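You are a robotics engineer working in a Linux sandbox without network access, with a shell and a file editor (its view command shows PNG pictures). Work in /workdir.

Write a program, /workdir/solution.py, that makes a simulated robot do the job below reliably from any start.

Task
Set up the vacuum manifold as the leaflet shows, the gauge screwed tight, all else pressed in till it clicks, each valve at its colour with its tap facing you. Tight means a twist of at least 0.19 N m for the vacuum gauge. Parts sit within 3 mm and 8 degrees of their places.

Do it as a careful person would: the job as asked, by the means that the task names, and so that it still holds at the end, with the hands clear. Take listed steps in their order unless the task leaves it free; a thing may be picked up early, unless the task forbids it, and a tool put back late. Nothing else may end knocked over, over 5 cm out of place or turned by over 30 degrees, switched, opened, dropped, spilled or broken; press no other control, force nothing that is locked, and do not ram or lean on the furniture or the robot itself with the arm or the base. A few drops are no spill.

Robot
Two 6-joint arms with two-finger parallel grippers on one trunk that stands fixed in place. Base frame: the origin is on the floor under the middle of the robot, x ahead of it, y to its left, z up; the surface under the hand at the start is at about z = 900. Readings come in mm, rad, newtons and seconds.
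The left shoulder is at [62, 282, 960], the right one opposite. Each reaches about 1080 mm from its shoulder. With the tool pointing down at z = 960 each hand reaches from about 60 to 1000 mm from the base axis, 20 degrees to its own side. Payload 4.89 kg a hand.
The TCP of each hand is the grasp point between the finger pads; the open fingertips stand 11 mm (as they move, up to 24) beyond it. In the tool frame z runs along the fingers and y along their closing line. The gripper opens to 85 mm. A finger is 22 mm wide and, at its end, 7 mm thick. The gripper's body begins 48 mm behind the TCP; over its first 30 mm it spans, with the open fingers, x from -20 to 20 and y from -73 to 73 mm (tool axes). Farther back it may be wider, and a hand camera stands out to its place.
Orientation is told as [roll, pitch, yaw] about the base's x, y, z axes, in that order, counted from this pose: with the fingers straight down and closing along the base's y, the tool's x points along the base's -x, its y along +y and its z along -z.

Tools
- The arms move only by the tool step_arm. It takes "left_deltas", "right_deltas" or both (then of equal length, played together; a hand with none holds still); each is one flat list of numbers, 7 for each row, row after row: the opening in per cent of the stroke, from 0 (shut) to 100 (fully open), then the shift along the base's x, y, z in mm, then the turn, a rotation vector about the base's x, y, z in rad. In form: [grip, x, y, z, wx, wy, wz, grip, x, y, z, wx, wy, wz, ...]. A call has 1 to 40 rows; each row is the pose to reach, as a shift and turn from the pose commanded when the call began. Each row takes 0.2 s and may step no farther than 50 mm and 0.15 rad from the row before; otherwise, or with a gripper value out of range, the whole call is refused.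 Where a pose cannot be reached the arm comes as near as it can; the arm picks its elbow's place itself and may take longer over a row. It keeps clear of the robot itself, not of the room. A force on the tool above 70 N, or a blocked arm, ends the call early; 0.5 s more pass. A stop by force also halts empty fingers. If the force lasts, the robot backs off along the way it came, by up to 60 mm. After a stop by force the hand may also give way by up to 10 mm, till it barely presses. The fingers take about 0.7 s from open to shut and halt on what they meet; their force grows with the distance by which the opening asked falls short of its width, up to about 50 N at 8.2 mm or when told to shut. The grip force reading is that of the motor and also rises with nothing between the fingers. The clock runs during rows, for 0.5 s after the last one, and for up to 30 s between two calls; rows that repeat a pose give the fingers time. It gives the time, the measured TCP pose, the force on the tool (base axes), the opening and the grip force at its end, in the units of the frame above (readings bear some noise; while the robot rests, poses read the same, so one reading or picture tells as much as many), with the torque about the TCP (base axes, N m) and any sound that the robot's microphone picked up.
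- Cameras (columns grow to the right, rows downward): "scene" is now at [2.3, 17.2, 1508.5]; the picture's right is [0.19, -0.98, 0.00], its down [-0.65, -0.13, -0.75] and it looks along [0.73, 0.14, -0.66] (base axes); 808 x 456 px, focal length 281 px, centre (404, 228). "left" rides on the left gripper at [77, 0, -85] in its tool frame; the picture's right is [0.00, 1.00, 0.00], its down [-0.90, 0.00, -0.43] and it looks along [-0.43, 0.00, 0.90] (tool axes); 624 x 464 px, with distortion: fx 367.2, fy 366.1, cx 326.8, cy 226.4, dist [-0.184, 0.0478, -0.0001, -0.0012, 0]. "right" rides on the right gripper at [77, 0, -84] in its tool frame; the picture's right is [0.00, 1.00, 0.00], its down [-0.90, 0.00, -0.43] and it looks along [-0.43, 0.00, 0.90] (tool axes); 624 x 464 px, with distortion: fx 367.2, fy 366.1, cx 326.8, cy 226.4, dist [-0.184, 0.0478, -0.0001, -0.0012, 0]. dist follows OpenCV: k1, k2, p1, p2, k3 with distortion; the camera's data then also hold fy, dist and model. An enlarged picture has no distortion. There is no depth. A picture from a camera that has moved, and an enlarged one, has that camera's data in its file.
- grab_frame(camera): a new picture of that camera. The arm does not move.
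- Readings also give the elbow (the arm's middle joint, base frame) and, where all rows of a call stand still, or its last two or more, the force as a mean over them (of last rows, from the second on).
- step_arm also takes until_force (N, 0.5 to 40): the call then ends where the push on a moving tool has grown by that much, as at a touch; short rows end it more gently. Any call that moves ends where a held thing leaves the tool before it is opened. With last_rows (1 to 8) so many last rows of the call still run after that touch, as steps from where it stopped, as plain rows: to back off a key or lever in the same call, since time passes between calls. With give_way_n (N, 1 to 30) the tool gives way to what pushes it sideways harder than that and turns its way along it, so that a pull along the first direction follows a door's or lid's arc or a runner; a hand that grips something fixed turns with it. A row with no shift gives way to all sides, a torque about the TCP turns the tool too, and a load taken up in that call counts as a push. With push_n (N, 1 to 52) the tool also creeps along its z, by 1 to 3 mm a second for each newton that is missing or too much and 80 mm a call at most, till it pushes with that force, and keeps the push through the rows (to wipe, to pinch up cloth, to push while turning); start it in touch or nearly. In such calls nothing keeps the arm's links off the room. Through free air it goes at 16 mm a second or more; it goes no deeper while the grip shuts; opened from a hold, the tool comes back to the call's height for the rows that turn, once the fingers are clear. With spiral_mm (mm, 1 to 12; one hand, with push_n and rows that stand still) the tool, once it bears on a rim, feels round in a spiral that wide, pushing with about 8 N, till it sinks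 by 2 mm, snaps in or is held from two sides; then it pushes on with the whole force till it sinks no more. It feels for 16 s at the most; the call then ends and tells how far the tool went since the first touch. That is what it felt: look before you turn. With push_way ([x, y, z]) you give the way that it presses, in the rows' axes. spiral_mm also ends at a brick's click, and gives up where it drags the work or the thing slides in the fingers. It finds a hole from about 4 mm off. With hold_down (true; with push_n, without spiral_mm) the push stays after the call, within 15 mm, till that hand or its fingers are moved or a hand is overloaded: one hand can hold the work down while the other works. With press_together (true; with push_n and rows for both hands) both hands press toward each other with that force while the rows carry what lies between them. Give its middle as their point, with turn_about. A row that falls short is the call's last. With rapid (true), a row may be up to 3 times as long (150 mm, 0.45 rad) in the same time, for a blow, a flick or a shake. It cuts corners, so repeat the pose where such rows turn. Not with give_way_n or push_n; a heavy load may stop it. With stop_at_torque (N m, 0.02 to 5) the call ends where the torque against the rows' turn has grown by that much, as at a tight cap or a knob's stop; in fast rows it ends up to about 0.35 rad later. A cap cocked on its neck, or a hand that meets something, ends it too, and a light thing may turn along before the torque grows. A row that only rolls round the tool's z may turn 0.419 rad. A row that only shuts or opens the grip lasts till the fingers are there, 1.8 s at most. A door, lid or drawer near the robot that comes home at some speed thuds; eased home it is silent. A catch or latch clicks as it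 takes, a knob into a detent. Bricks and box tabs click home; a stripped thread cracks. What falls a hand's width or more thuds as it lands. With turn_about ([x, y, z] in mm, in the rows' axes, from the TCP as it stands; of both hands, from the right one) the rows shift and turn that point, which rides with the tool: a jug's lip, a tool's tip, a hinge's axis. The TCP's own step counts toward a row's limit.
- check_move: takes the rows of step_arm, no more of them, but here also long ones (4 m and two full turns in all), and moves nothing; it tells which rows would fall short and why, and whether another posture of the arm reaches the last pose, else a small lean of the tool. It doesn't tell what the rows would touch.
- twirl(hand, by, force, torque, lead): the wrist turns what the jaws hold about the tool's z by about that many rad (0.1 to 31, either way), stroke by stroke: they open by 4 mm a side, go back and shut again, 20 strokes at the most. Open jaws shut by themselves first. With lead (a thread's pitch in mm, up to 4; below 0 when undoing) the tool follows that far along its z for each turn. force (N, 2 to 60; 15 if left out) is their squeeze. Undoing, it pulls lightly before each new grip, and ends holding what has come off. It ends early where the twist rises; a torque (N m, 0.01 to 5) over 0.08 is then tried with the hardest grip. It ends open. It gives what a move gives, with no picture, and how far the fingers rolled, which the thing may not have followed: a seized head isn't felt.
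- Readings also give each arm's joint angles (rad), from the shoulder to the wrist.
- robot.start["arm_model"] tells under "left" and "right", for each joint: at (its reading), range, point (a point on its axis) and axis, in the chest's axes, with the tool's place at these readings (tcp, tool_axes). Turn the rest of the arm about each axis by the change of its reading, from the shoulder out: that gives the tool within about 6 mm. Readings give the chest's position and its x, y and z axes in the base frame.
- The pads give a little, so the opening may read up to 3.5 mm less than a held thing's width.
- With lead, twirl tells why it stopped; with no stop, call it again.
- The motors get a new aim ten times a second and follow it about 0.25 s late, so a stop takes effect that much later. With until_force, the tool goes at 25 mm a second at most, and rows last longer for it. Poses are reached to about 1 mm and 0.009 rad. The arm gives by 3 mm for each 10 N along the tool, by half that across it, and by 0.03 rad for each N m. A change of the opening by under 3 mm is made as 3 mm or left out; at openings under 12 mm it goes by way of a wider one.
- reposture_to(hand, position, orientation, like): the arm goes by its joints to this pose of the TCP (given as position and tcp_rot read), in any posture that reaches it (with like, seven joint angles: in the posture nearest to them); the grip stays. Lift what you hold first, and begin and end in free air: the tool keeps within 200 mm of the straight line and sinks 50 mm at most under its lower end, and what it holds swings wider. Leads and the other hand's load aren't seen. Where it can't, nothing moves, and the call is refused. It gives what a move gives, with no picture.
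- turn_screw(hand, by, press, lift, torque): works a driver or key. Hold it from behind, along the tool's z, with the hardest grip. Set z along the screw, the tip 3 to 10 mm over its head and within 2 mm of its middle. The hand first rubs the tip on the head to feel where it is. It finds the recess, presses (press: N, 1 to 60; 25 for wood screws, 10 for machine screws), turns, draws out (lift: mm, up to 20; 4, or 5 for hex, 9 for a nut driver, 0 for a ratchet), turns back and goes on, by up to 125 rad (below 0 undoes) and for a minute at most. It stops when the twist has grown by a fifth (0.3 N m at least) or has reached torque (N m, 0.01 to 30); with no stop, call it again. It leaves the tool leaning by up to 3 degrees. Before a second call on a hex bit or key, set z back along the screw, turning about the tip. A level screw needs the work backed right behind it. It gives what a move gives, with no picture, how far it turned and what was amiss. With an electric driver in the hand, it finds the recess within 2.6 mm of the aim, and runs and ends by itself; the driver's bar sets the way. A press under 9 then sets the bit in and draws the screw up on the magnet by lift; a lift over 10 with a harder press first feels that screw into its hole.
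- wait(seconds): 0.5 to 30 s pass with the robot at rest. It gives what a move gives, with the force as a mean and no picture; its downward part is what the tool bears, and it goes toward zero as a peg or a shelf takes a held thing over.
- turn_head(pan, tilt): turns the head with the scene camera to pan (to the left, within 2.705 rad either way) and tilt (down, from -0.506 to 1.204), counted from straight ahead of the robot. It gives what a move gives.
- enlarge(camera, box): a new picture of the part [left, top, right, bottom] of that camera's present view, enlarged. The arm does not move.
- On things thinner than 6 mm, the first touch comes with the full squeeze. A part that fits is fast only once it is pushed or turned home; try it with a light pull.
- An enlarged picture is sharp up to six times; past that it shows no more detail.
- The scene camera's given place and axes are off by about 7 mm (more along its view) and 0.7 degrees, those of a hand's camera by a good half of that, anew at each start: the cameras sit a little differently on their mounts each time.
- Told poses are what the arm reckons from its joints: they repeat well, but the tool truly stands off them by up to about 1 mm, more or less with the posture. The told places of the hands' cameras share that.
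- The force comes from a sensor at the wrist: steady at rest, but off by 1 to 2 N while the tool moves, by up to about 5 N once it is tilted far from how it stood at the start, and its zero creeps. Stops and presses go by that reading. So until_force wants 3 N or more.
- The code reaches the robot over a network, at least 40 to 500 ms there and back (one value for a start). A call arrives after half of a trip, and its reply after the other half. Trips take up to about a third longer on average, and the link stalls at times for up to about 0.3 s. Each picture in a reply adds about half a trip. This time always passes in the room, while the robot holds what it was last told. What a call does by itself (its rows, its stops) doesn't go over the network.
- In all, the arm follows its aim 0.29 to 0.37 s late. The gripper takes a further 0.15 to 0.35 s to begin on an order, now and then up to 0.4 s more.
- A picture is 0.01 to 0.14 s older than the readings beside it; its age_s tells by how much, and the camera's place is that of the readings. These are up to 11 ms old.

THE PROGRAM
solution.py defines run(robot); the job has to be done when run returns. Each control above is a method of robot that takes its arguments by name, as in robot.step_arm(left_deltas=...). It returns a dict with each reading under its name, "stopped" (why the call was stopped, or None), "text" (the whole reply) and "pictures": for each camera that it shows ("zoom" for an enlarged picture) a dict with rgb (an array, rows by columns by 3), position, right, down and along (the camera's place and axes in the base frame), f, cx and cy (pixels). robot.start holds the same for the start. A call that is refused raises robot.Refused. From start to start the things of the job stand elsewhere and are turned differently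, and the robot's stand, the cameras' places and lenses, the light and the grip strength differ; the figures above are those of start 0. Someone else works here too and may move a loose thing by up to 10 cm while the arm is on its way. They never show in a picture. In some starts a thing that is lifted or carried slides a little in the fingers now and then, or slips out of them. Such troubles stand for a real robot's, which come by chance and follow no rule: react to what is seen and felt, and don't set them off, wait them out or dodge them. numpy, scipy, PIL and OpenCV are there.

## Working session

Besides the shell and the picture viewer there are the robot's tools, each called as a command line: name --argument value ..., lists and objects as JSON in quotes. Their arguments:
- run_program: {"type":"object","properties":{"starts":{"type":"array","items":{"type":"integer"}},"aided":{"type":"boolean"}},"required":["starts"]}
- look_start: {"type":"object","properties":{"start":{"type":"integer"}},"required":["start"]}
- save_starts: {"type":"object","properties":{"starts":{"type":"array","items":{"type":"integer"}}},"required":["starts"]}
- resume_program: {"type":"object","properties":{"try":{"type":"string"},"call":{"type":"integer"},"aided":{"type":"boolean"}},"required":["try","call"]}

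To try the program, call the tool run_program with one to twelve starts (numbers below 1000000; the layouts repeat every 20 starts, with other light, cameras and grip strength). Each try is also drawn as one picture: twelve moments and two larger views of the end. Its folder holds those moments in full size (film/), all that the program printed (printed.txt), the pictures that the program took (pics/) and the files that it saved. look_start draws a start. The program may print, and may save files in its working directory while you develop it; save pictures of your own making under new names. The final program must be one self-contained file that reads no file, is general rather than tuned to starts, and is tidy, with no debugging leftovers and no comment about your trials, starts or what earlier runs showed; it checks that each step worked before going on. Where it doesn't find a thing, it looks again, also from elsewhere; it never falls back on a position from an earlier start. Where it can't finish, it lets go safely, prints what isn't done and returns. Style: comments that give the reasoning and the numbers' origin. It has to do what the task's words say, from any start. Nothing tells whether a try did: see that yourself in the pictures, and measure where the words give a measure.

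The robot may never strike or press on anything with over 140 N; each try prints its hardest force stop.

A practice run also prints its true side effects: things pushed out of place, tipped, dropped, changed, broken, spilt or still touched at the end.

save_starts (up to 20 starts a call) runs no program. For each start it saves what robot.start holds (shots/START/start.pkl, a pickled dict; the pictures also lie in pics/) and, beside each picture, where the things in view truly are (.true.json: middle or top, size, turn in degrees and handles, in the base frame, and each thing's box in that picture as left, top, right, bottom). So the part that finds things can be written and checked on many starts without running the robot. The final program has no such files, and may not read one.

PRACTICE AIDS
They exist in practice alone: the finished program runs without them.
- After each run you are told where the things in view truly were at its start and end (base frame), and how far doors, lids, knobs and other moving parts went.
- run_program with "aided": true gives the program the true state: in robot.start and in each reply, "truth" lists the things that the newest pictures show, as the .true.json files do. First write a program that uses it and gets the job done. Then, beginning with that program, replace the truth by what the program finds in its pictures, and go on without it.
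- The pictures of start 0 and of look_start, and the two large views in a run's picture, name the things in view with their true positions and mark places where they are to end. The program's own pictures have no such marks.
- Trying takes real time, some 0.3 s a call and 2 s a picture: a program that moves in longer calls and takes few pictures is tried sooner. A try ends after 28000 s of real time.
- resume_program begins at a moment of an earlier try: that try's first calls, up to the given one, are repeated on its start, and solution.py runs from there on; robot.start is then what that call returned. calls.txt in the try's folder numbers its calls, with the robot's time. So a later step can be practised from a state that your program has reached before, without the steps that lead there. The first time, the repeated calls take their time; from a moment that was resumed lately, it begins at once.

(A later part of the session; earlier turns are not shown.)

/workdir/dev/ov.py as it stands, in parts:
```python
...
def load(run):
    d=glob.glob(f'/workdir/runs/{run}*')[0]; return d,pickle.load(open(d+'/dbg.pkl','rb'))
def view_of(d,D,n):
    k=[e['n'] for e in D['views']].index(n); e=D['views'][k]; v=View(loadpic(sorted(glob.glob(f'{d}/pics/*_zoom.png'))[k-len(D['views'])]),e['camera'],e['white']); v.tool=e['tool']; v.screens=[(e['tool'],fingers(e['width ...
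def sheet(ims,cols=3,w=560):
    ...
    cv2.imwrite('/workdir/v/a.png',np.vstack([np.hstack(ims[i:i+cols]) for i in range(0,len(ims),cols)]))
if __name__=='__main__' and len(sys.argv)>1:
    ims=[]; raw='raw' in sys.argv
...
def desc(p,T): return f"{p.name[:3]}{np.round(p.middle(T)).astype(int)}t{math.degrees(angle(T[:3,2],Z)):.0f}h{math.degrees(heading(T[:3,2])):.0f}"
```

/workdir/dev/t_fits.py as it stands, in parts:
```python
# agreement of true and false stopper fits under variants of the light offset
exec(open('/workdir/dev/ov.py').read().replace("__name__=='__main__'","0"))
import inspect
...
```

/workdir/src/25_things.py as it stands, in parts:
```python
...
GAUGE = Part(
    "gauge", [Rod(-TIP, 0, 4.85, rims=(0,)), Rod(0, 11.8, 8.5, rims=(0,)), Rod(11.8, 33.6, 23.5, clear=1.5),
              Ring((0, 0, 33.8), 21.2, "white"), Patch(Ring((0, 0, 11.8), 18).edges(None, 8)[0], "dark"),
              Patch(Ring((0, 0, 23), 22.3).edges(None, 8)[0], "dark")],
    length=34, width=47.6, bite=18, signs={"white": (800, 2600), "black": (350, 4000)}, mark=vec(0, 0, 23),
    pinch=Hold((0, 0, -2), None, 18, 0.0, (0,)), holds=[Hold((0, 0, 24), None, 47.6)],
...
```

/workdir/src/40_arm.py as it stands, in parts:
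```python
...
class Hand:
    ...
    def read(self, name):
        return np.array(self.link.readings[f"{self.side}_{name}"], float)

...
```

run_program --starts '[0,1,2,3,5,7]' --aided true

```text
start 0: the program ran to its end; ended at 1701 s after 747 calls; force stops 0; side effects: none; picture: runs/027_start0/film.png
truly, at the start (base frame, mm): vacuum gauge middle [657.0, -248.0, 950.0], turned -90.0 degrees; luer stopper middle [635.0, 515.0, 911.0], turned 25.0 degrees; luer stopper middle [709.0, 73.0, 911.0], turned -106.0 degrees; red luer valve middle [661.0, 306.0, 912.0], turned -45.0 degrees; yellow luer valve middle [617.0, 465.0, 931.0], turned -90.0 degrees; green luer valve middle [687.0, 465.0, 931.0], turned -90.0 degrees; blue luer valve middle [557.0, 349.0, 912.0], turned 72.0 degrees; binding column middle [622.0, -140.0, 942.0], turned -90.0 degrees; binding column middle [622.0, -190.0, 942.0], turned -90.0 degrees; binding column middle [692.0, -140.0, 942.0], turned -90.0 degrees; binding column middle [692.0, -190.0, 942.0], turned -90.0 degrees; vacuum manifold middle [607.0, 108.0, 934.0], turned -90.0 degrees; valve holder middle [657.0, 410.0, 912.0], turned -90.0 degrees; manifold tray middle [657.0, 110.0, 906.0], turned -90.0 degrees
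truly, at the end (base frame, mm): vacuum gauge middle [611.0, -4.0, 977.0], turned -88.0 degrees; luer stopper middle [611.0, 45.0, 969.0], turned -101.0 degrees; luer stopper middle [612.0, 165.0, 969.0], turned -76.0 degrees; red luer valve middle [608.0, 245.0, 975.0], turned -88.0 degrees; yellow luer valve middle [608.0, 205.0, 975.0], turned -88.0 degrees; green luer valve middle [607.0, 125.0, 975.0], turned -89.0 degrees; blue luer valve middle [607.0, 84.0, 975.0], turned -83.0 degrees; binding column middle [610.0, 86.0, 1022.0], turned 60.0 degrees; binding column middle [612.0, 125.0, 1022.0], turned -91.0 degrees; binding column middle [612.0, 205.0, 1022.0], turned -30.0 degrees; binding column middle [612.0, 245.0, 1022.0], turned -75.0 degrees; valve holder middle [658.0, 410.0, 912.0], turned -90.0 degrees; column holder middle [658.0, -191.0, 921.0], turned -90.0 degrees; vacuum manifold middle [608.0, 108.0, 934.0], turned -90.0 degrees
truly, parts that move: rear unit fourth drawer slides from 0 (shut) to 300 (open) mm: 0 at the start, 0 to 0 on the way, 0 at the end; film box flap turns from 0 (shut) to 120 (open) degrees: 16 at the start, 16 to 16 on the way, 16 at the end
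 47  105.6   !! the right arm was stopped: INJECTED
407 1012.4   !! the right arm was stopped: INJECTED
612 1397.5   !! the column didn't go into its hole
628 1432.7   !! the column doesn't sit as it should in the right hand
649 1482.3   !! the column isn't where it was
686 1573.4   !! the manifold isn't where it was
cpu 95

start 1: the program ran to its end; ended at 862 s after 457 calls; force stops 1, the hardest at 70 N; side effects: none; picture: runs/027_start1/film.png
truly, at the start (base frame, mm): vacuum gauge middle [757.0, -298.0, 950.0], turned -90.0 degrees; luer stopper middle [664.0, 447.0, 911.0], turned 16.0 degrees; luer stopper middle [789.0, 50.0, 911.0], turned -91.0 degrees; red luer valve middle [787.0, 360.0, 931.0], turned -90.0 degrees; yellow luer valve middle [644.0, 382.0, 912.0], turned 16.0 degrees; green luer valve middle [787.0, 415.0, 931.0], turned -90.0 degrees; blue luer valve middle [642.0, 287.0, 912.0], turned 41.0 degrees; binding column middle [722.0, -190.0, 942.0], turned -90.0 degrees; binding column middle [722.0, -240.0, 942.0], turned -90.0 degrees; binding column middle [792.0, -190.0, 942.0], turned -90.0 degrees; binding column middle [792.0, -240.0, 942.0], turned -90.0 degrees; vacuum manifold middle [707.0, 58.0, 934.0], turned -90.0 degrees; valve holder middle [757.0, 360.0, 912.0], turned -90.0 degrees; manifold tray middle [757.0, 60.0, 906.0], turned -90.0 degrees; column holder middle [757.0, -240.0, 921.0], turned -90.0 degrees
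truly, at the end (base frame, mm): vacuum gauge middle [712.0, -54.0, 977.0], turned -88.0 degrees; luer stopper middle [712.0, -5.0, 969.0], turned -103.0 degrees; luer stopper middle [711.0, 115.0, 969.0], turned -74.0 degrees; red luer valve middle [707.0, 195.0, 975.0], turned -94.0 degrees; yellow luer valve middle [707.0, 154.0, 976.0], turned -86.0 degrees; green luer valve middle [707.0, 75.0, 975.0], turned -90.0 degrees; blue luer valve middle [707.0, 35.0, 975.0], turned -90.0 degrees; binding column middle [711.0, 75.0, 1022.0], turned -96.0 degrees; binding column middle [711.0, 35.0, 1022.0], turned -60.0 degrees; binding column middle [711.0, 195.0, 1022.0], turned -90.0 degrees; binding column middle [712.0, 155.0, 1022.0], turned -62.0 degrees
truly, parts that move: rear unit fourth drawer slides from 0 (shut) to 300 (open) mm: 0 at the start, 0 to 0 on the way, 0 at the end; film box flap turns from 0 (shut) to 120 (open) degrees: 16 at the start, 16 to 16 on the way, 16 at the end
 44   76.2   !! the right arm was stopped: INJECTED
396  764.5   !! the right arm was stopped: INJECTED
cpu 68

start 2: the program ran to its end; ended at 4469 s after 2449 calls; force stops 0; side effects: none; picture: runs/027_start2/film.png
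truly, at the start (base frame, mm): vacuum gauge middle [807.0, -248.0, 950.0], turned -90.0 degrees; luer stopper middle [897.0, 372.0, 911.0], turned 74.0 degrees; luer stopper middle [835.0, 73.0, 911.0], turned -40.0 degrees; red luer valve middle [819.0, 316.0, 912.0], turned -135.0 degrees; yellow luer valve middle [679.0, 452.0, 912.0], turned -21.0 degrees; green luer valve middle [814.0, 505.0, 912.0], turned -112.0 degrees; blue luer valve middle [728.0, 367.0, 912.0], turned 83.0 degrees; binding column middle [772.0, -140.0, 942.0], turned -90.0 degrees; binding column middle [772.0, -190.0, 942.0], turned -90.0 degrees; binding column middle [842.0, -140.0, 942.0], turned -90.0 degrees; binding column middle [842.0, -190.0, 942.0], turned -90.0 degrees; column holder middle [807.0, -190.0, 921.0], turned -90.0 degrees; vacuum manifold middle [757.0, 108.0, 934.0], turned -90.0 degrees
truly, at the end (base frame, mm): vacuum gauge middle [789.0, -58.0, 925.0], turned 77.0 degrees; luer stopper middle [761.0, 45.0, 969.0], turned -103.0 degrees; luer stopper middle [761.0, 165.0, 969.0], turned -104.0 degrees; red luer valve middle [757.0, 245.0, 975.0], turned -88.0 degrees; yellow luer valve middle [757.0, 205.0, 975.0], turned -88.0 degrees; green luer valve middle [757.0, 125.0, 976.0], turned -90.0 degrees; blue luer valve middle [757.0, 85.0, 976.0], turned -88.0 degrees; binding column middle [771.0, -141.0, 942.0], turned -89.0 degrees; binding column middle [773.0, -192.0, 942.0], turned -108.0 degrees; binding column middle [761.0, 205.0, 1022.0], turned -63.0 degrees; binding column middle [761.0, 245.0, 1022.0], turned -91.0 degrees
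truly, parts that move: rear unit fourth drawer slides from 0 (shut) to 300 (open) mm: 0 at the start, 0 to 0 on the way, 0 at the end; film box flap turns from 0 (shut) to 120 (open) degrees: 16 at the start, 16 to 16 on the way, 16 at the end; spray bottle trigger turns from 0 (shut) to 22 (open) degrees: -0 at the start, -0 to -0 on the way, -0 at the end
1640 3058.2    !! the column isn't where it was
1829 3458.5    !! the column isn't where it was
2035 3752.7    !! the column isn't where it was
2079 3817.9   !! the right arm was stopped: INJECTED
2448 4462.0    !! no column was found
Not done the column on valve 4
cpu 2392

start 3: the program ran to its end; ended at 1115 s after 497 calls; force stops 0; side effects: none; picture: runs/027_start3/film.png
truly, at the start (base frame, mm): vacuum gauge middle [757.0, -198.0, 950.0], turned -90.0 degrees; luer stopper middle [877.0, 452.0, 911.0], turned -121.0 degrees; luer stopper middle [823.0, 442.0, 911.0], turned -8.0 degrees; red luer valve middle [851.0, 358.0, 912.0], turned -59.0 degrees; yellow luer valve middle [718.0, 515.0, 931.0], turned -90.0 degrees; green luer valve middle [842.0, 518.0, 912.0], turned 132.0 degrees; blue luer valve middle [690.0, 452.0, 917.0], turned -144.0 degrees; binding column middle [722.0, -90.0, 942.0], turned -90.0 degrees; binding column middle [722.0, -140.0, 942.0], turned -90.0 degrees; binding column middle [792.0, -90.0, 942.0], turned -90.0 degrees; binding column middle [792.0, -140.0, 942.0], turned -90.0 degrees; vacuum manifold middle [707.0, 158.0, 934.0], turned -90.0 degrees; valve holder middle [757.0, 460.0, 912.0], turned -90.0 degrees; manifold tray middle [757.0, 160.0, 906.0], turned -90.0 degrees
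truly, at the end (base frame, mm): vacuum gauge middle [711.0, 46.0, 977.0], turned -92.0 degrees; luer stopper middle [711.0, 95.0, 969.0], turned -106.0 degrees; luer stopper middle [711.0, 215.0, 969.0], turned -105.0 degrees; red luer valve middle [707.0, 295.0, 975.0], turned -90.0 degrees; yellow luer valve middle [707.0, 255.0, 975.0], turned -90.0 degrees; green luer valve middle [707.0, 175.0, 976.0], turned -90.0 degrees; blue luer valve middle [707.0, 135.0, 976.0], turned -90.0 degrees; binding column middle [711.0, 175.0, 1022.0], turned -78.0 degrees; binding column middle [711.0, 135.0, 1022.0], turned -60.0 degrees; binding column middle [712.0, 255.0, 1022.0], turned -60.0 degrees; binding column middle [712.0, 295.0, 1022.0], turned -45.0 degrees
truly, parts that move: rear unit fourth drawer slides from 0 (shut) to 300 (open) mm: 0 at the start, 0 to 0 on the way, 0 at the end; film box flap turns from 0 (shut) to 120 (open) degrees: 16 at the start, 16 to 16 on the way, 16 at the end
 48   94.3   !! the right arm was stopped: INJECTED
435  999.3   !! the right arm was stopped: INJECTED
cpu 86

start 5: the program ran to its end; ended at 1101 s after 530 calls; force stops 0; side effects: none; picture: runs/027_start5/film.png
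truly, at the start (base frame, mm): vacuum gauge middle [707.0, -248.0, 950.0], turned -90.0 degrees; luer stopper middle [743.0, 134.0, 911.0], turned -3.0 degrees; red luer valve middle [737.0, 410.0, 931.0], turned -90.0 degrees; yellow luer valve middle [627.0, 486.0, 912.0], turned 5.0 degrees; green luer valve middle [742.0, 513.0, 916.0], turned -138.0 degrees; blue luer valve middle [607.0, 431.0, 912.0], turned 154.0 degrees; binding column middle [672.0, -140.0, 942.0], turned -90.0 degrees; binding column middle [672.0, -190.0, 942.0], turned -90.0 degrees; binding column middle [742.0, -140.0, 942.0], turned -90.0 degrees; binding column middle [742.0, -190.0, 942.0], turned -90.0 degrees; column holder middle [707.0, -190.0, 921.0], turned -90.0 degrees; vacuum manifold middle [657.0, 108.0, 934.0], turned -90.0 degrees; valve holder middle [707.0, 410.0, 912.0], turned -90.0 degrees; manifold tray middle [707.0, 110.0, 906.0], turned -90.0 degrees
truly, at the end (base frame, mm): vacuum gauge middle [660.0, -4.0, 977.0], turned -93.0 degrees; luer stopper middle [661.0, 165.0, 969.0], turned -106.0 degrees; luer stopper middle [660.0, 45.0, 969.0], turned -77.0 degrees; red luer valve middle [657.0, 245.0, 975.0], turned -90.0 degrees; yellow luer valve middle [657.0, 205.0, 975.0], turned -90.0 degrees; green luer valve middle [656.0, 125.0, 976.0], turned -88.0 degrees; blue luer valve middle [656.0, 85.0, 975.0], turned -89.0 degrees; binding column middle [660.0, 85.0, 1022.0], turned 46.0 degrees; binding column middle [660.0, 125.0, 1022.0], turned -90.0 degrees; binding column middle [661.0, 245.0, 1022.0], turned -91.0 degrees; binding column middle [661.0, 205.0, 1022.0], turned -62.0 degrees; valve holder middle [707.0, 410.0, 912.0], turned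 -90.0 degrees
truly, parts that move: rear unit fourth drawer slides from 0 (shut) to 300 (open) mm: 0 at the start, 0 to 0 on the way, 0 at the end; film box flap turns from 0 (shut) to 120 (open) degrees: 16 at the start, 16 to 16 on the way, 16 at the end
 45   82.3   !! the right arm was stopped: INJECTED
420  907.1   !! the right arm was stopped: INJECTED
cpu 108

start 7: the program ran to its end; ended at 1011 s after 498 calls; force stops 0; side effects: none; picture: runs/027_start7/film.png
truly, at the start (base frame, mm): vacuum gauge middle [657.0, -298.0, 950.0], turned -90.0 degrees; luer stopper middle [567.0, 298.0, 911.0], turned 95.0 degrees; luer stopper middle [776.0, 322.0, 911.0], turned 49.0 degrees; red luer valve middle [687.0, 266.0, 912.0], turned -69.0 degrees; yellow luer valve middle [632.0, 452.0, 912.0], turned -57.0 degrees; green luer valve middle [734.0, 413.0, 912.0], turned 149.0 degrees; blue luer valve middle [617.0, 360.0, 931.0], turned -90.0 degrees; binding column middle [622.0, -190.0, 942.0], turned -90.0 degrees; binding column middle [622.0, -240.0, 942.0], turned -90.0 degrees; binding column middle [692.0, -190.0, 942.0], turned -90.0 degrees; binding column middle [692.0, -240.0, 942.0], turned -90.0 degrees; vacuum manifold middle [607.0, 58.0, 934.0], turned -90.0 degrees; valve holder middle [657.0, 360.0, 912.0], turned -90.0 degrees; column holder middle [657.0, -240.0, 921.0], turned -90.0 degrees; manifold tray middle [657.0, 60.0, 906.0], turned -90.0 degrees
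truly, at the end (base frame, mm): vacuum gauge middle [612.0, -54.0, 977.0], turned -94.0 degrees; luer stopper middle [612.0, 115.0, 969.0], turned -123.0 degrees; luer stopper middle [612.0, -5.0, 969.0], turned 104.0 degrees; red luer valve middle [607.0, 195.0, 976.0], turned -87.0 degrees; yellow luer valve middle [607.0, 155.0, 975.0], turned -86.0 degrees; green luer valve middle [607.0, 75.0, 975.0], turned -88.0 degrees; blue luer valve middle [607.0, 35.0, 976.0], turned -89.0 degrees; binding column middle [612.0, 75.0, 1022.0], turned -76.0 degrees; binding column middle [612.0, 35.0, 1022.0], turned -120.0 degrees; binding column middle [612.0, 195.0, 1022.0], turned -90.0 degrees; binding column middle [612.0, 155.0, 1022.0], turned -119.0 degrees; valve holder middle [657.0, 360.0, 912.0], turned -90.0 degrees; column holder middle [657.0, -240.0, 921.0], turned -90.0 degrees
truly, parts that move: rear unit fourth drawer slides from 0 (shut) to 300 (open) mm: 0 at the start, 0 to 0 on the way, 0 at the end; film box flap turns from 0 (shut) to 120 (open) degrees: 16 at the start, 16 to 16 on the way, 16 at the end
 51   88.9   !! the right arm was stopped: INJECTED
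437  909.8   !! the right arm was stopped: INJECTED
cpu 91
```

```bash
cd /workdir; grep -h -A1 " nip_up" runs/027*/log.txt | grep twist | sed 's/  */ /g' | tr '\n' ';'; echo; grep -h "INJECT " runs/027*/log.txt | sed 's/  */ /g'| tr '\n' ';'; echo; grep '!!\|^Not' runs/027_start2/log.txt | cut -c1-100 | sed 's/  */ /g'; sed -n '/INJECT gauge/,/Not done the gauge/p' runs/027_start2/log.txt | grep "spot.*gau\|grasp\|shut\|lay_down\|load" | cut -c1-130 | sed 's/  */ /g' | head -40
```

```text
 47 105.6 INJECT gauge lift [ 657.4 -247.9 1035.8];407 1012.4 INJECT column carry [ 617.2 -27.8 1106.9]; 44 76.2 INJECT gauge lift [ 757.2 -297.8 1035.2];396 764.5 INJECT column lift [ 721.2 -190.4 1038.4]; 48 92.8 INJECT gauge carry [ 760.6 -5.1 1034. ];2079 3817.9 INJECT column carry [ 758.8 -115.2 1106.2]; 48 94.3 INJECT gauge lift [ 757.7 -197.9 1035. ];435 999.3 INJECT column lift [ 720.7 -90.6 1038.7]; 45 82.3 INJECT gauge lift [ 707.7 -248.2 1036.1];420 907.1 INJECT column carry [ 661.9 87.5 1105.2]; 51 88.9 INJECT gauge carry [ 610.6 -53.9 1036. ];437 909.8 INJECT column carry [ 617.8 -76.5 1105.1];
 48 92.8 !! the right arm was stopped: INJECTED
 87 164.0 !! the gauge isn't where it was
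166 314.3 !! the gauge isn't where it was
350 635.3 !! the gauge isn't where it was
555 1012.7 !! the gauge isn't where it was
763 1419.3 !! the gauge isn't where it was
Not done the gauge
1095 2097.4 !! the right hand can't bring the column to its place
1366 2544.9 !! the column isn't where it was
1640 3058.2 !! the column isn't where it was
1829 3458.5 !! the column isn't where it was
2035 3752.7 !! the column isn't where it was
2079 3817.9 !! the right arm was stopped: INJECTED
2448 4462.0 !! no column was found
Not done the column on valve 4
 49 96.1 shut right 0.0 47.1 [0. 0.2 0.3]
 77 144.3 spot 0.44 gau[789 -58 926]t176
 83 144.3 grasp right None 0.0s
 83 144.3 grasp left c0.41 w47.6 lean2 yaw-45 [786.53 -54.86 930.29] 0.1s
 83 144.3 grasp left c0.41 w47.6 lean2 yaw-45 [786.53 -54.86 930.29] 0.1s
112 207.8 spot 0.38 gau[707 109 930]t99
114 207.8 spot 0.41 gau[789 -58 926]t176
115 207.8 spot 0.38 gau[707 113 930]t98
120 219.4 spot 0.43 gau[789 -58 926]t175
128 233.6 spot 0.40 gau[788 305 922]t51
129 233.6 spot 0.39 gau[669 93 928]t93
153 289.7 spot 0.33 gau[637 87 919]t56
163 305.4 spot 0.35 gau[650 85 923]t54
163 305.4 spot 0.43 gau[636 87 924]t57
163 305.4 grasp right None 0.0s
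163 305.4 grasp left None 0.0s
163 305.4 grasp right c1.31 w18 lean30 yaw-180 [614.34 86.63 932.09] 0.0s
163 305.4 grasp left c0.00 w47.6 lean0 yaw0 [645.72 86.65 945.76] 0.0s
163 305.4 grasp left c0.00 w47.6 lean0 yaw0 [645.72 86.65 945.76] 0.0s
202 372.1 spot 0.41 gau[669 129 928]t93
203 372.1 spot 0.32 gau[786 -53 923]t38
204 372.1 spot 0.37 gau[771 306 922]t51
205 372.1 spot 0.41 gau[711 92 927]t87
227 423.5 spot 0.34 gau[649 115 923]t54
227 423.5 spot 0.33 gau[634 96 923]t56
240 440.3 spot 0.36 gau[649 115 923]t55
240 440.3 spot 0.41 gau[638 110 920]t58
244 448.5 spot 0.45 gau[790 -58 926]t177
257 468.8 spot 0.40 gau[669 126 928]t93
259 468.8 spot 0.39 gau[786 305 922]t51
284 522.5 spot 0.34 gau[649 115 923]t54
284 522.5 spot 0.34 gau[636 128 920]t56
285 522.5 spot 0.33 gau[636 89 920]t57
285 522.5 spot 0.33 gau[636 132 920]t56
295 541.1 spot 0.36 gau[649 119 923]t54
299 549.4 spot 0.40 gau[789 -58 926]t177
306 560.9 spot 0.39 gau[790 -58 926]t177
334 606.2 spot 0.55 gau[791 -58 926]t177
341 619.2 spot 0.65 gau[789 -59 927]t175
347 619.2 grasp right None 0.0s
```

```bash
cd /workdir && sed -n '/STEP the column on valve 5 0/,$p' runs/027_start0/log.txt | grep -v "step_arm.*touch\|fit locate\|find_rack\|find_holder\|find_manifold\|press_home\|^With\|seek\|fetch\|fit_part" | cut -c1-150 | sed 's/  */ /g' | head -90
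```

```text
452 1103.8 STEP the column on valve 5 0 ['col[ 629 -137 941]t4']
452 1103.8 take_top column 
452 1103.8 grasp right c0.00 w18.4 lean4 yaw15 [ 628.02 -134.9 978.07] 0.0s
452 1103.8 take right column 
452 1103.8 grasp right c0.00 w18.4 lean4 yaw15 [ 628.02 -134.9 978.07] 0.0s
454 1108.8 fit find_again column 0.41 [ 629.79 -140.81 916.35] d [ 0.38 -1.55 0.49] [-1.4 -0.2 -0.4]
454 1108.8 grasp right c0.00 w18.4 lean6 yaw15 [ 628.26 -134.96 978.44] 0.0s
458 1118.5 shut right 18.5 49.6 [-1.1 0.7 -0.2]
459 1121.2 line_up right 
462 1127.2 fit check_load column 0.50 [ 609.29 83.29 1016.4 ] d [-2.36 -2.02 1.39] [-1.1 1.1 -0. ]
462 1127.2 load w18.5 [ 2.82 -0.66 61.95] axis [-0.03 0.01 -1. ] tap [-0.97 -0.26 0.03]
463 1127.2 fit check_manifold manifold 0.69 [611.68 144.78 964.16] d [0.08 0.16 0.18] [-0.1 0.1 0. ]
463 1127.2 home [ 611.65 86.03 1058.37]
463 1127.2 enter right 
470 1140.8 press column 8.7:6 8.7:13 8.6:19 8.4:26 8.6:0
478 1154.8 press column 8.5:6 8.5:13 8.4:18 8.3:25 8.5:0
486 1168.4 press column 8.5:5 8.4:13 8.3:19 8.2:26 8.3:1
502 1195.0 press column 5.3:0 1.6:1 0.1:4 0.1:11 0.0:17 -0.1:25 -0.1:31 0.0:38 -0.1:43 -0.5:48 -7.5:43 -7.6:49 -7.4:3
515 1219.1 press column -6.3:0 -7.3:6 -7.3:12 -7.3:19 -7.4:25 -7.5:32 -7.3:38 -7.3:44 -7.6:51 -7.5:2
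531 1247.0 press column -6.2:-0 -7.5:6 -7.5:11 -7.5:17 -7.7:25 -7.7:30 -7.8:38 -7.9:43 -8.5:49 -29.3:16 -29.5:22 -29.6:28 -29.7:0
547 1276.4 press column -6.5:0 -9.4:0 -13.9:0 -16.7:0 -20.9:-0 -24.2:0 -27.5:-0 -30.1:2 -30.5:8 -30.6:15 -31.8:20 -32.0:26 -31.7:2
563 1305.4 press column -6.3:0 -9.8:-1 -13.4:-1 -16.7:-1 -20.0:-0 -24.2:0 -27.2:-0 -31.3:0 -32.2:4 -32.4:11 -32.8:17 -33.0:23 -32.2:2
579 1335.0 press column -6.1:-0 -10.6:0 -13.5:0 -16.6:1 -20.5:-1 -23.6:-0 -28.0:-0 -30.7:0 -32.7:4 -32.7:10 -32.8:18 -33.3:24 -32.8:3
595 1364.3 press column -6.4:0 -10.3:0 -13.5:0 -17.3:0 -20.7:0 -23.8:-1 -27.9:-0 -31.0:-0 -32.4:4 -32.5:10 -32.7:17 -33.1:23 -32.6:3
611 1393.7 press column -7.0:0 -9.8:-0 -13.7:-0 -16.7:1 -20.4:-0 -23.7:0 -27.7:-0 -30.8:0 -32.0:6 -32.2:11 -32.4:17 -32.6:25 -32.2:1
612 1397.5 !! the column didn't go into its hole
612 1397.5 STEP the column on valve 5 1 []
612 1397.5 recover column 
613 1399.1 shut right 17.9 49.5 [-1.2 0.4 -0.8]
625 1423.3 line_up right 
628 1432.7 fit check_load column 0.19 [ 610.98 88.09 1014.2 ] d [-1.75 1.12 1.71] [ 2.6 -0.1 0. ]
628 1432.7 !! the column doesn't sit as it should in the right hand
628 1432.7 STEP the column on valve 5 2 []
628 1432.7 recover column 
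629 1434.9 shut right 17.9 49.4 [-0.5 0.8 -0.4]
641 1459.8 lay_down right
649 1482.3 spot 0.54 col[454 -40 909]t90
649 1482.3 !! the column isn't where it was
649 1482.3 STEP the column on valve 5 3 ['col[454 -40 909]t90']
649 1482.3 recover column 
656 1501.2 fit check_manifold manifold 0.60 [612.19 144.81 963.89] d [-0.89 -1.24 1.74] [-0.3 0.2 0.1]
657 1501.2 fit <genexpr> column 0.02 [611.67 84.75 994.03] d [-0.1 -0.04 -1.82] [ 0. -0.1 0. ]
657 1501.2 fit <genexpr> column 0.02 [611.67 84.75 994.03] d [-0.1 -0.04 -1.82] [ 0. -0.1 0. ]
664 1514.2 grasp right c0.21 w18.4 lean0 yaw122 [448.27 -30.22 928.18] 0.0s
664 1514.2 take right column 
664 1514.2 grasp right c0.21 w18.4 lean0 yaw122 [448.27 -30.22 928.18] 0.0s
668 1525.9 spot 0.42 col[455 -39 909]t90
668 1525.9 grasp right c0.00 w18.4 lean0 yaw122 [448.44 -29.56 928.21] 0.0s
672 1536.8 shut right 18.5 49.8 [-1. 1. -0.3]
673 1539.5 hand_over
676 1548.2 fit check_load column 0.57 [ 529.43 4.93 1052.34] d [-0.62 0.2 0.15] [-0. 0.3 -0.3]
676 1548.2 load w18.5 [-13.16 -0.12 19.05] axis [ 1. 0. -0.01] tap [ 0. -1. -0.05]
680 1561.8 shut left 18.5 49.9 [1.6 0.5 0.6]
682 1566.2 line_up left 
685 1573.4 fit check_load column 0.64 [ 612.33 84.33 1014.59] d [ 0.41 -0.6 -0.38] [-0.1 -0.2 -0. ]
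685 1573.4 load w18.5 [-0.55 0.26 62.66] axis [ 0. -0.01 -1. ] tap [-0.05 -1. 0.01]
686 1573.4 fit check_manifold manifold 0.34 [612.32 144.38 964.18] d [ 0.12 -0.43 0.29] [-0.1 0.1 -0.1]
686 1573.4 !! the manifold isn't where it was
686 1573.4 STEP the column on valve 5 4 []
686 1573.4 recover column 
687 1576.4 shut left 18.5 50.0 [ 0.2 -0.6 -0.3]
698 1599.3 lay_down left
705 1619.8 take_top column 
705 1619.8 grasp right c0.02 w18.4 lean1 yaw-12 [434.02 -0.26 971.39] 0.0s
705 1619.8 take right column 
705 1619.8 grasp right c0.02 w18.4 lean1 yaw-12 [434.02 -0.26 971.39] 0.0s
708 1628.3 grasp right c0.00 w18.4 lean0 yaw-12 [433.71 -0.36 971.4 ] 0.0s
712 1638.4 shut right 18.7 49.6 [-1. 1.2 0.6]
713 1641.2 line_up right 
715 1644.1 fit check_load column 0.77 [ 612.01 85.02 1012.8 ] d [-0.09 0.13 -0.11] [ 0. 0.1 -0. ]
715 1644.1 load w18.7 [ 0.17 0.17 61.98] axis [-0. -0.01 -1. ] tap [-0.26 -0.97 0.01]
716 1644.1 fit check_manifold manifold 0.56 [612.18 144.75 963.61] d [-0.42 -0.56 1.49] [-0.4 0.3 -0. ]
716 1644.1 home [ 611.17 85.15 1057.74]
716 1644.1 enter right 
731 1670.1 press column 9.9:6 9.8:13 9.3:18 9.1:24 8.9:29 8.8:37 6.1:38 2.8:38 -1.4:38 -5.3:36 -6.8:41 -7.1:46 -7.1:-0
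740 1686.9 . step_arm right ['heard: snap'] [609.3, 86.8, 1041.9] [-4.1, 1.0, 16.2]
742 1690.6 press column -6.4:0 -9.6:0 -13.7:1 -14.8:5 -15.3:11 -15.8:16* -15.8:24 -15.7:0
742 1690.6 entered [ -1.77 1.15 -15.74] [-1.2 2.7 0.1]
744 1694.9 sits_wrong right column 
745 1694.9 fit check_manifold manifold 0.59 [611.98 144.22 963.36] d [-0.2 -0.53 -0.26] [-0.1 0. -0. ]
746 1694.9 fit <genexpr> column 0.72 [610.95 84.81 995.88] d [-0.36 0.45 0.25] [-0.6 -0.6 -0.1]
746 1694.9 fit <genexpr> column 0.72 [610.95 84.81 995.88] d [-0.36 0.45 0.25] [-0.6 -0.6 -0.1]
```

```bash
cd /workdir && grep -h "check_manifold" runs/02[34]*/log.txt | awk '{print $6}' | sort -n | sed -n '1,6p' | tr '\n' ' '; echo; grep -h "check_load" runs/02[34]*/log.txt | sed 's/.*check_load //; s/ \[.*//' | awk '{print $NF,$1}' | sort -n | head -6 | tr '\n' ';'; echo; grep -h "twist " runs/027*/log.txt | grep -v twirl | sed 's/  */ /g' | tr '\n' ';'; python3 dev/ov.py 027_start2 77 87 163 341 350 555
```

```text
0.49 0.50 0.50 0.51 0.52 0.54 
0.50 column;0.51 red;0.51 stopper;0.53 green;0.53 stopper;0.54 blue;
108 319.4 twist 0.61 [ 609.9 -4. 1004.7];111 262.4 twist 0.74 [ 711.5 -54.7 1005.9];112 303.9 twist 0.67 [ 710.9 45.8 1005.3];110 285.0 twist 0.55 [ 659.4 -3.7 1006.5];124 290.1 twist 0.51 [ 611.4 -53.9 1003.4];
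```

View /workdir/v/a.png

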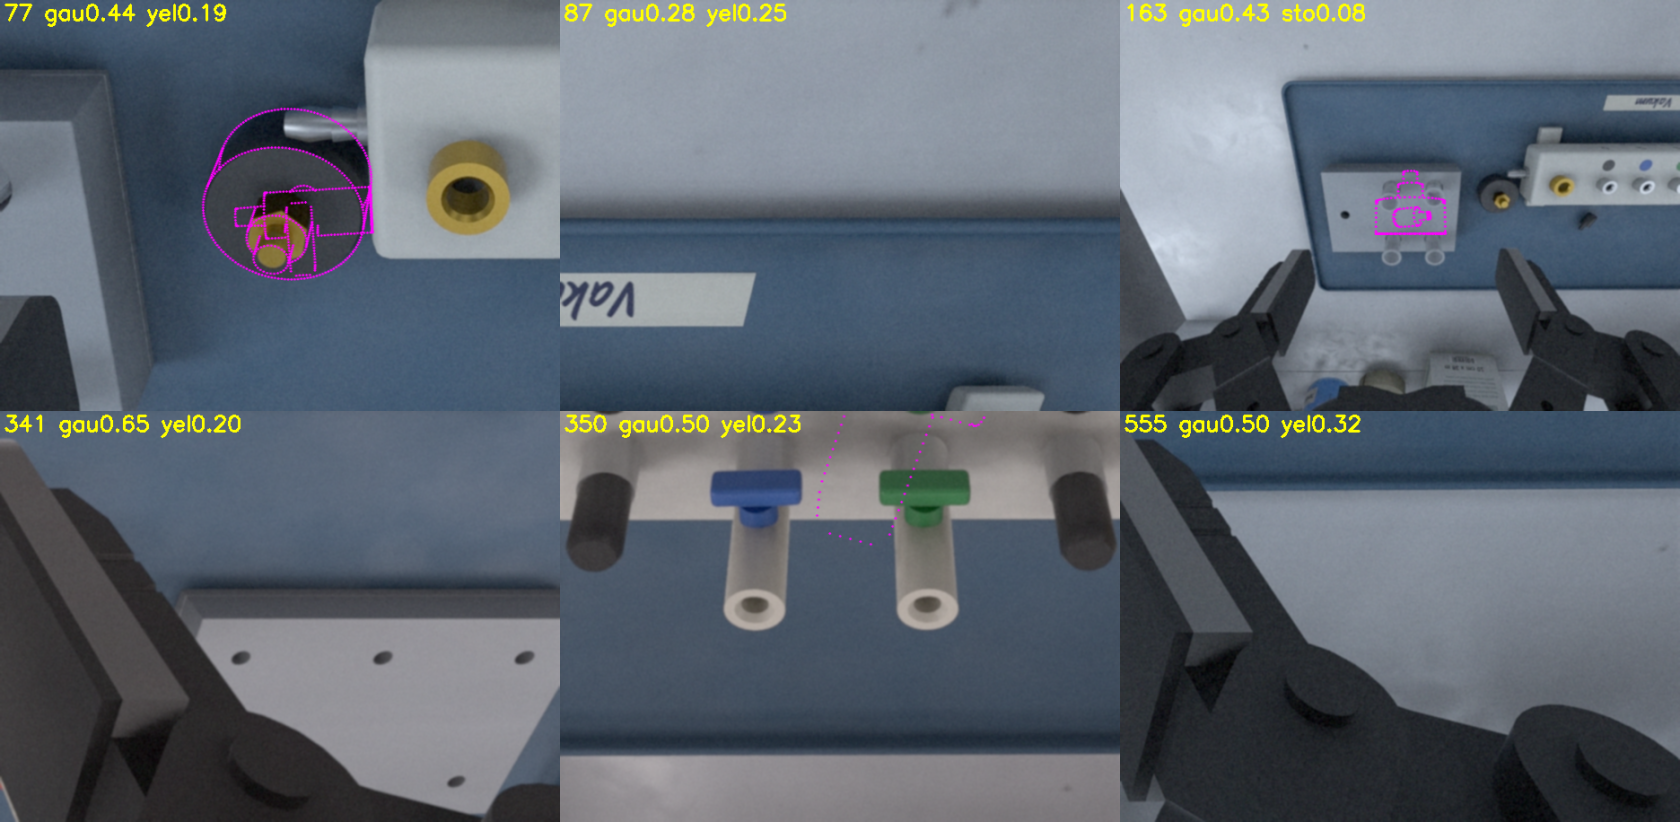

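```bash
cd /workdir && sed -i "s|sorted(glob.glob(f'{d}/pics/\*_zoom.png'))|sorted(glob.glob(f'{d}/pics/*_zoom.png'),key=lambda s:int(s.split('/')[-1].split('_')[0]))|" dev/ov.py && python3 dev/ov.py 027_start2 87 163 166 341 350 555; python3 - <<'E'
exec(open('/workdir/dev/ov.py').read().replace("__name__=='__main__'","0"))
d,D=load('027_start2')
for n in (87,350,555): print(n,[(round(f['score'],2),desc(GAUGE,f['T'])) for f in D['fits'] if f['n']==n and f['name']=='gauge'])
E
```

```text
87 [(0.28, 'gau[789 -57 926]t176h124'), (0.08, 'gau[812 -86 925]t64h-86'), (0.04, 'gau[ 808 -110  935]t127h-115'), (0.1, 'gau[803 -95 925]t61h-86'), (0.08, 'gau[ 803 -118  935]t123h-160'), (0.16, 'gau[786 -95 924]t61h-88'), (0.05, 'gau[796 -80 933]t113h-78'), (0.28, 'gau[789 -57 926]t176h123'), (0.12, 'gau[792 -48 922]t52h-163'), (0.11, 'gau[792 -48 921]t48h-163'), (0.14, 'gau[791 -48 922]t50h-156'), (0.23, 'gau[787 -54 923]t36h132'), (0.15, 'gau[787 -55 923]t41h139')]
350 [(0.5, 'gau[789 -58 924]t179h98'), (0.36, 'gau[782 -87 930]t97h-90'), (0.35, 'gau[789 -87 930]t97h-90'), (0.36, 'gau[783 -87 930]t97h-90'), (0.5, 'gau[789 -58 924]t180h98'), (0.13, 'gau[788 -57 923]t42h-80'), (0.1, 'gau[795 -55 923]t53h-122'), (0.11, 'gau[791 -56 924]t36h-72'), (0.11, 'gau[782 -58 923]t54h-33'), (0.14, 'gau[796 -56 923]t55h-138')]
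555 [(0.49, 'gau[789 -58 925]t179h106'), (0.36, 'gau[784 -88 930]t97h-90'), (0.36, 'gau[789 -88 930]t97h-90'), (0.35, 'gau[781 -88 930]t97h-90'), (0.5, 'gau[789 -58 925]t180h114'), (0.11, 'gau[789 -55 923]t42h-69'), (0.1, 'gau[790 -56 922]t47h-79'), (0.11, 'gau[795 -55 922]t52h-118'), (0.12, 'gau[782 -62 923]t53h-12'), (0.14, 'gau[796 -56 923]t54h-136')]
```

View /workdir/v/a.png

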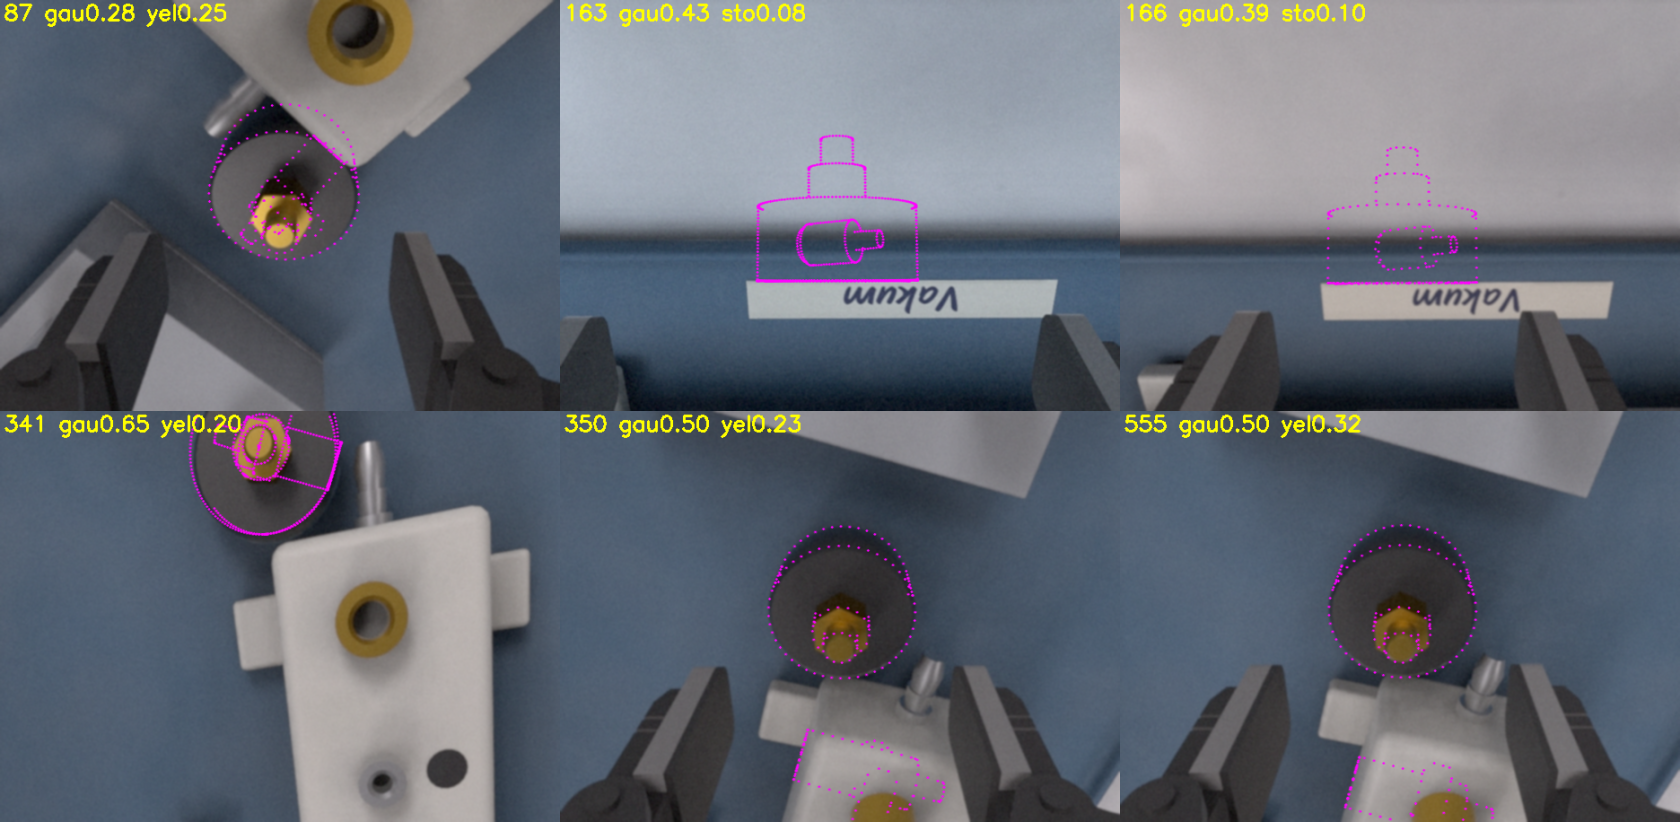

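```bash
cd /workdir && sed -n '/STEP the column on valve 1 0/,$p' runs/027_start2/log.txt | grep "STEP\|!!\|grasp\|spot.*col\|shut\|lay_down\|load \|find_again\|take " | awk '!/spot/ || $4>0.36' | cut -c1-175 | sed 's/  */ /g' | head -50
```

```text
1064 2041.9 STEP the column on valve 1 0 ['col[ 842 -190 943]t0', 'col[ 842 -140 943]t0', 'col[ 772 -190 942]t0']
1064 2041.9 grasp right c0.06 w18.4 lean30 yaw15 [ 835.56 -192.06 977.71] 0.0s
1064 2041.9 take right column 
1064 2041.9 grasp right c0.06 w18.4 lean30 yaw15 [ 835.56 -192.06 977.71] 0.0s
1067 2051.2 fit find_again column 0.62 [ 841.85 -190.18 917.33] d [-0.51 0.39 0.18] [0.2 0.1 0. ]
1067 2051.2 grasp right c0.00 w18.4 lean30 yaw15 [ 835.14 -191.9 977.9 ] 0.0s
1071 2058.9 shut right 18.2 59.7 [-1.2 -0.5 0.2]
1075 2067.6 fit check_load column 0.54 [ 759.38 246.28 1014.44] d [-0.27 0.68 -0.25] [-0.1 -0. -0. ]
1075 2067.6 load w17.9 [24.16 -0.12 56.04] axis [-0.5 0. -0.87] tap [-0.84 -0.26 0.48]
1088 2083.0 STEP the column on valve 2 0 ['col[ 842 -140 943]t0', 'col[ 772 -190 942]t0']
1088 2083.0 grasp right c0.02 w18.4 lean20 yaw15 [ 837.71 -141.45 978.62] 0.0s
1088 2083.0 take right column 
1088 2083.0 grasp right c0.02 w18.4 lean20 yaw15 [ 837.71 -141.45 978.62] 0.0s
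1090 2087.4 fit find_again column 0.71 [ 841.82 -140.3 917.35] d [-0.65 -0.08 0.29] [-0.1 0.2 -0. ]
1090 2087.4 grasp right c0.00 w18.4 lean20 yaw15 [ 837.3 -141.45 978.93] 0.0s
1094 2095.1 shut right 18.2 59.8 [-1.3 -1. -0.3]
1095 2097.4 !! the right hand can't bring the column to its place
1095 2097.4 STEP the column on valve 2 1 ['col[ 772 -190 942]t0']
1096 2098.7 shut right 18.2 59.9 [-1. -0.8 -0.7]
1218 2335.6 fit check_load column 0.58 [ 757.07 201.37 1015.64] d [-3.31 -3.41 1.34] [-4. 4.1 -0. ]
1218 2335.6 load w17.9 [20.13 -0. 57.72] axis [-0.43 -0. -0.9 ] tap [-0.87 -0.26 0.42]
1230 2350.0 STEP the column on valve 4 0 []
1361 2528.8 grasp right c1.09 w18.4 lean15 yaw-180 [675.93 110.76 934.69] 0.0s
1361 2528.8 take right column 
1361 2528.8 grasp right c1.09 w18.4 lean15 yaw-180 [675.93 110.76 934.69] 0.0s
1366 2544.9 !! the column isn't where it was
1366 2544.9 STEP the column on valve 4 1 []
1635 3042.0 grasp right c1.09 w18.4 lean15 yaw-180 [675.24 122.35 934.9 ] 0.0s
1635 3042.0 take right column 
1635 3042.0 grasp right c1.09 w18.4 lean15 yaw-180 [675.24 122.35 934.9 ] 0.0s
1640 3058.2 !! the column isn't where it was
1640 3058.2 STEP the column on valve 4 2 []
1826 3415.7 grasp right None 0.4s
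1826 3415.7 grasp left c3.02 w18.4 lean15 yaw-34 [736.37 260.45 981.2 ] 9.1s
1826 3415.7 take left column 
1826 3415.7 grasp left c3.02 w18.4 lean15 yaw-34 [736.37 260.45 981.2 ] 9.1s
1829 3458.5 !! the column isn't where it was
1829 3458.5 STEP the column on valve 4 3 []
2032 3741.5 grasp right None 0.0s
2032 3741.5 grasp left c0.82 w18.4 lean15 yaw-46 [ 775.9 -183.46 971.1 ] 0.7s
2032 3741.5 take left column 
2032 3741.5 grasp left c0.82 w18.4 lean15 yaw-46 [ 775.9 -183.46 971.1 ] 0.7s
2035 3752.7 !! the column isn't where it was
2035 3752.7 STEP the column on valve 4 4 []
2070 3788.3 grasp right c0.03 w18.4 lean10 yaw15 [ 764.78 -190.24 978.71] 0.0s
2070 3788.3 take right column 
2070 3788.3 grasp right c0.03 w18.4 lean10 yaw15 [ 764.78 -190.24 978.71] 0.0s
2072 3804.3 fit find_again column 0.49 [ 767.55 -190.55 917.4 ] d [ 0.08 -1.04 0.86] [-1. -0.8 -0.6]
2072 3804.3 grasp right c0.00 w18.4 lean11 yaw14 [ 764.03 -190.14 979.53] 0.0s
2076 3812.1 shut right 17.9 60.1 [-1.3 -0.8 -1.4]
```

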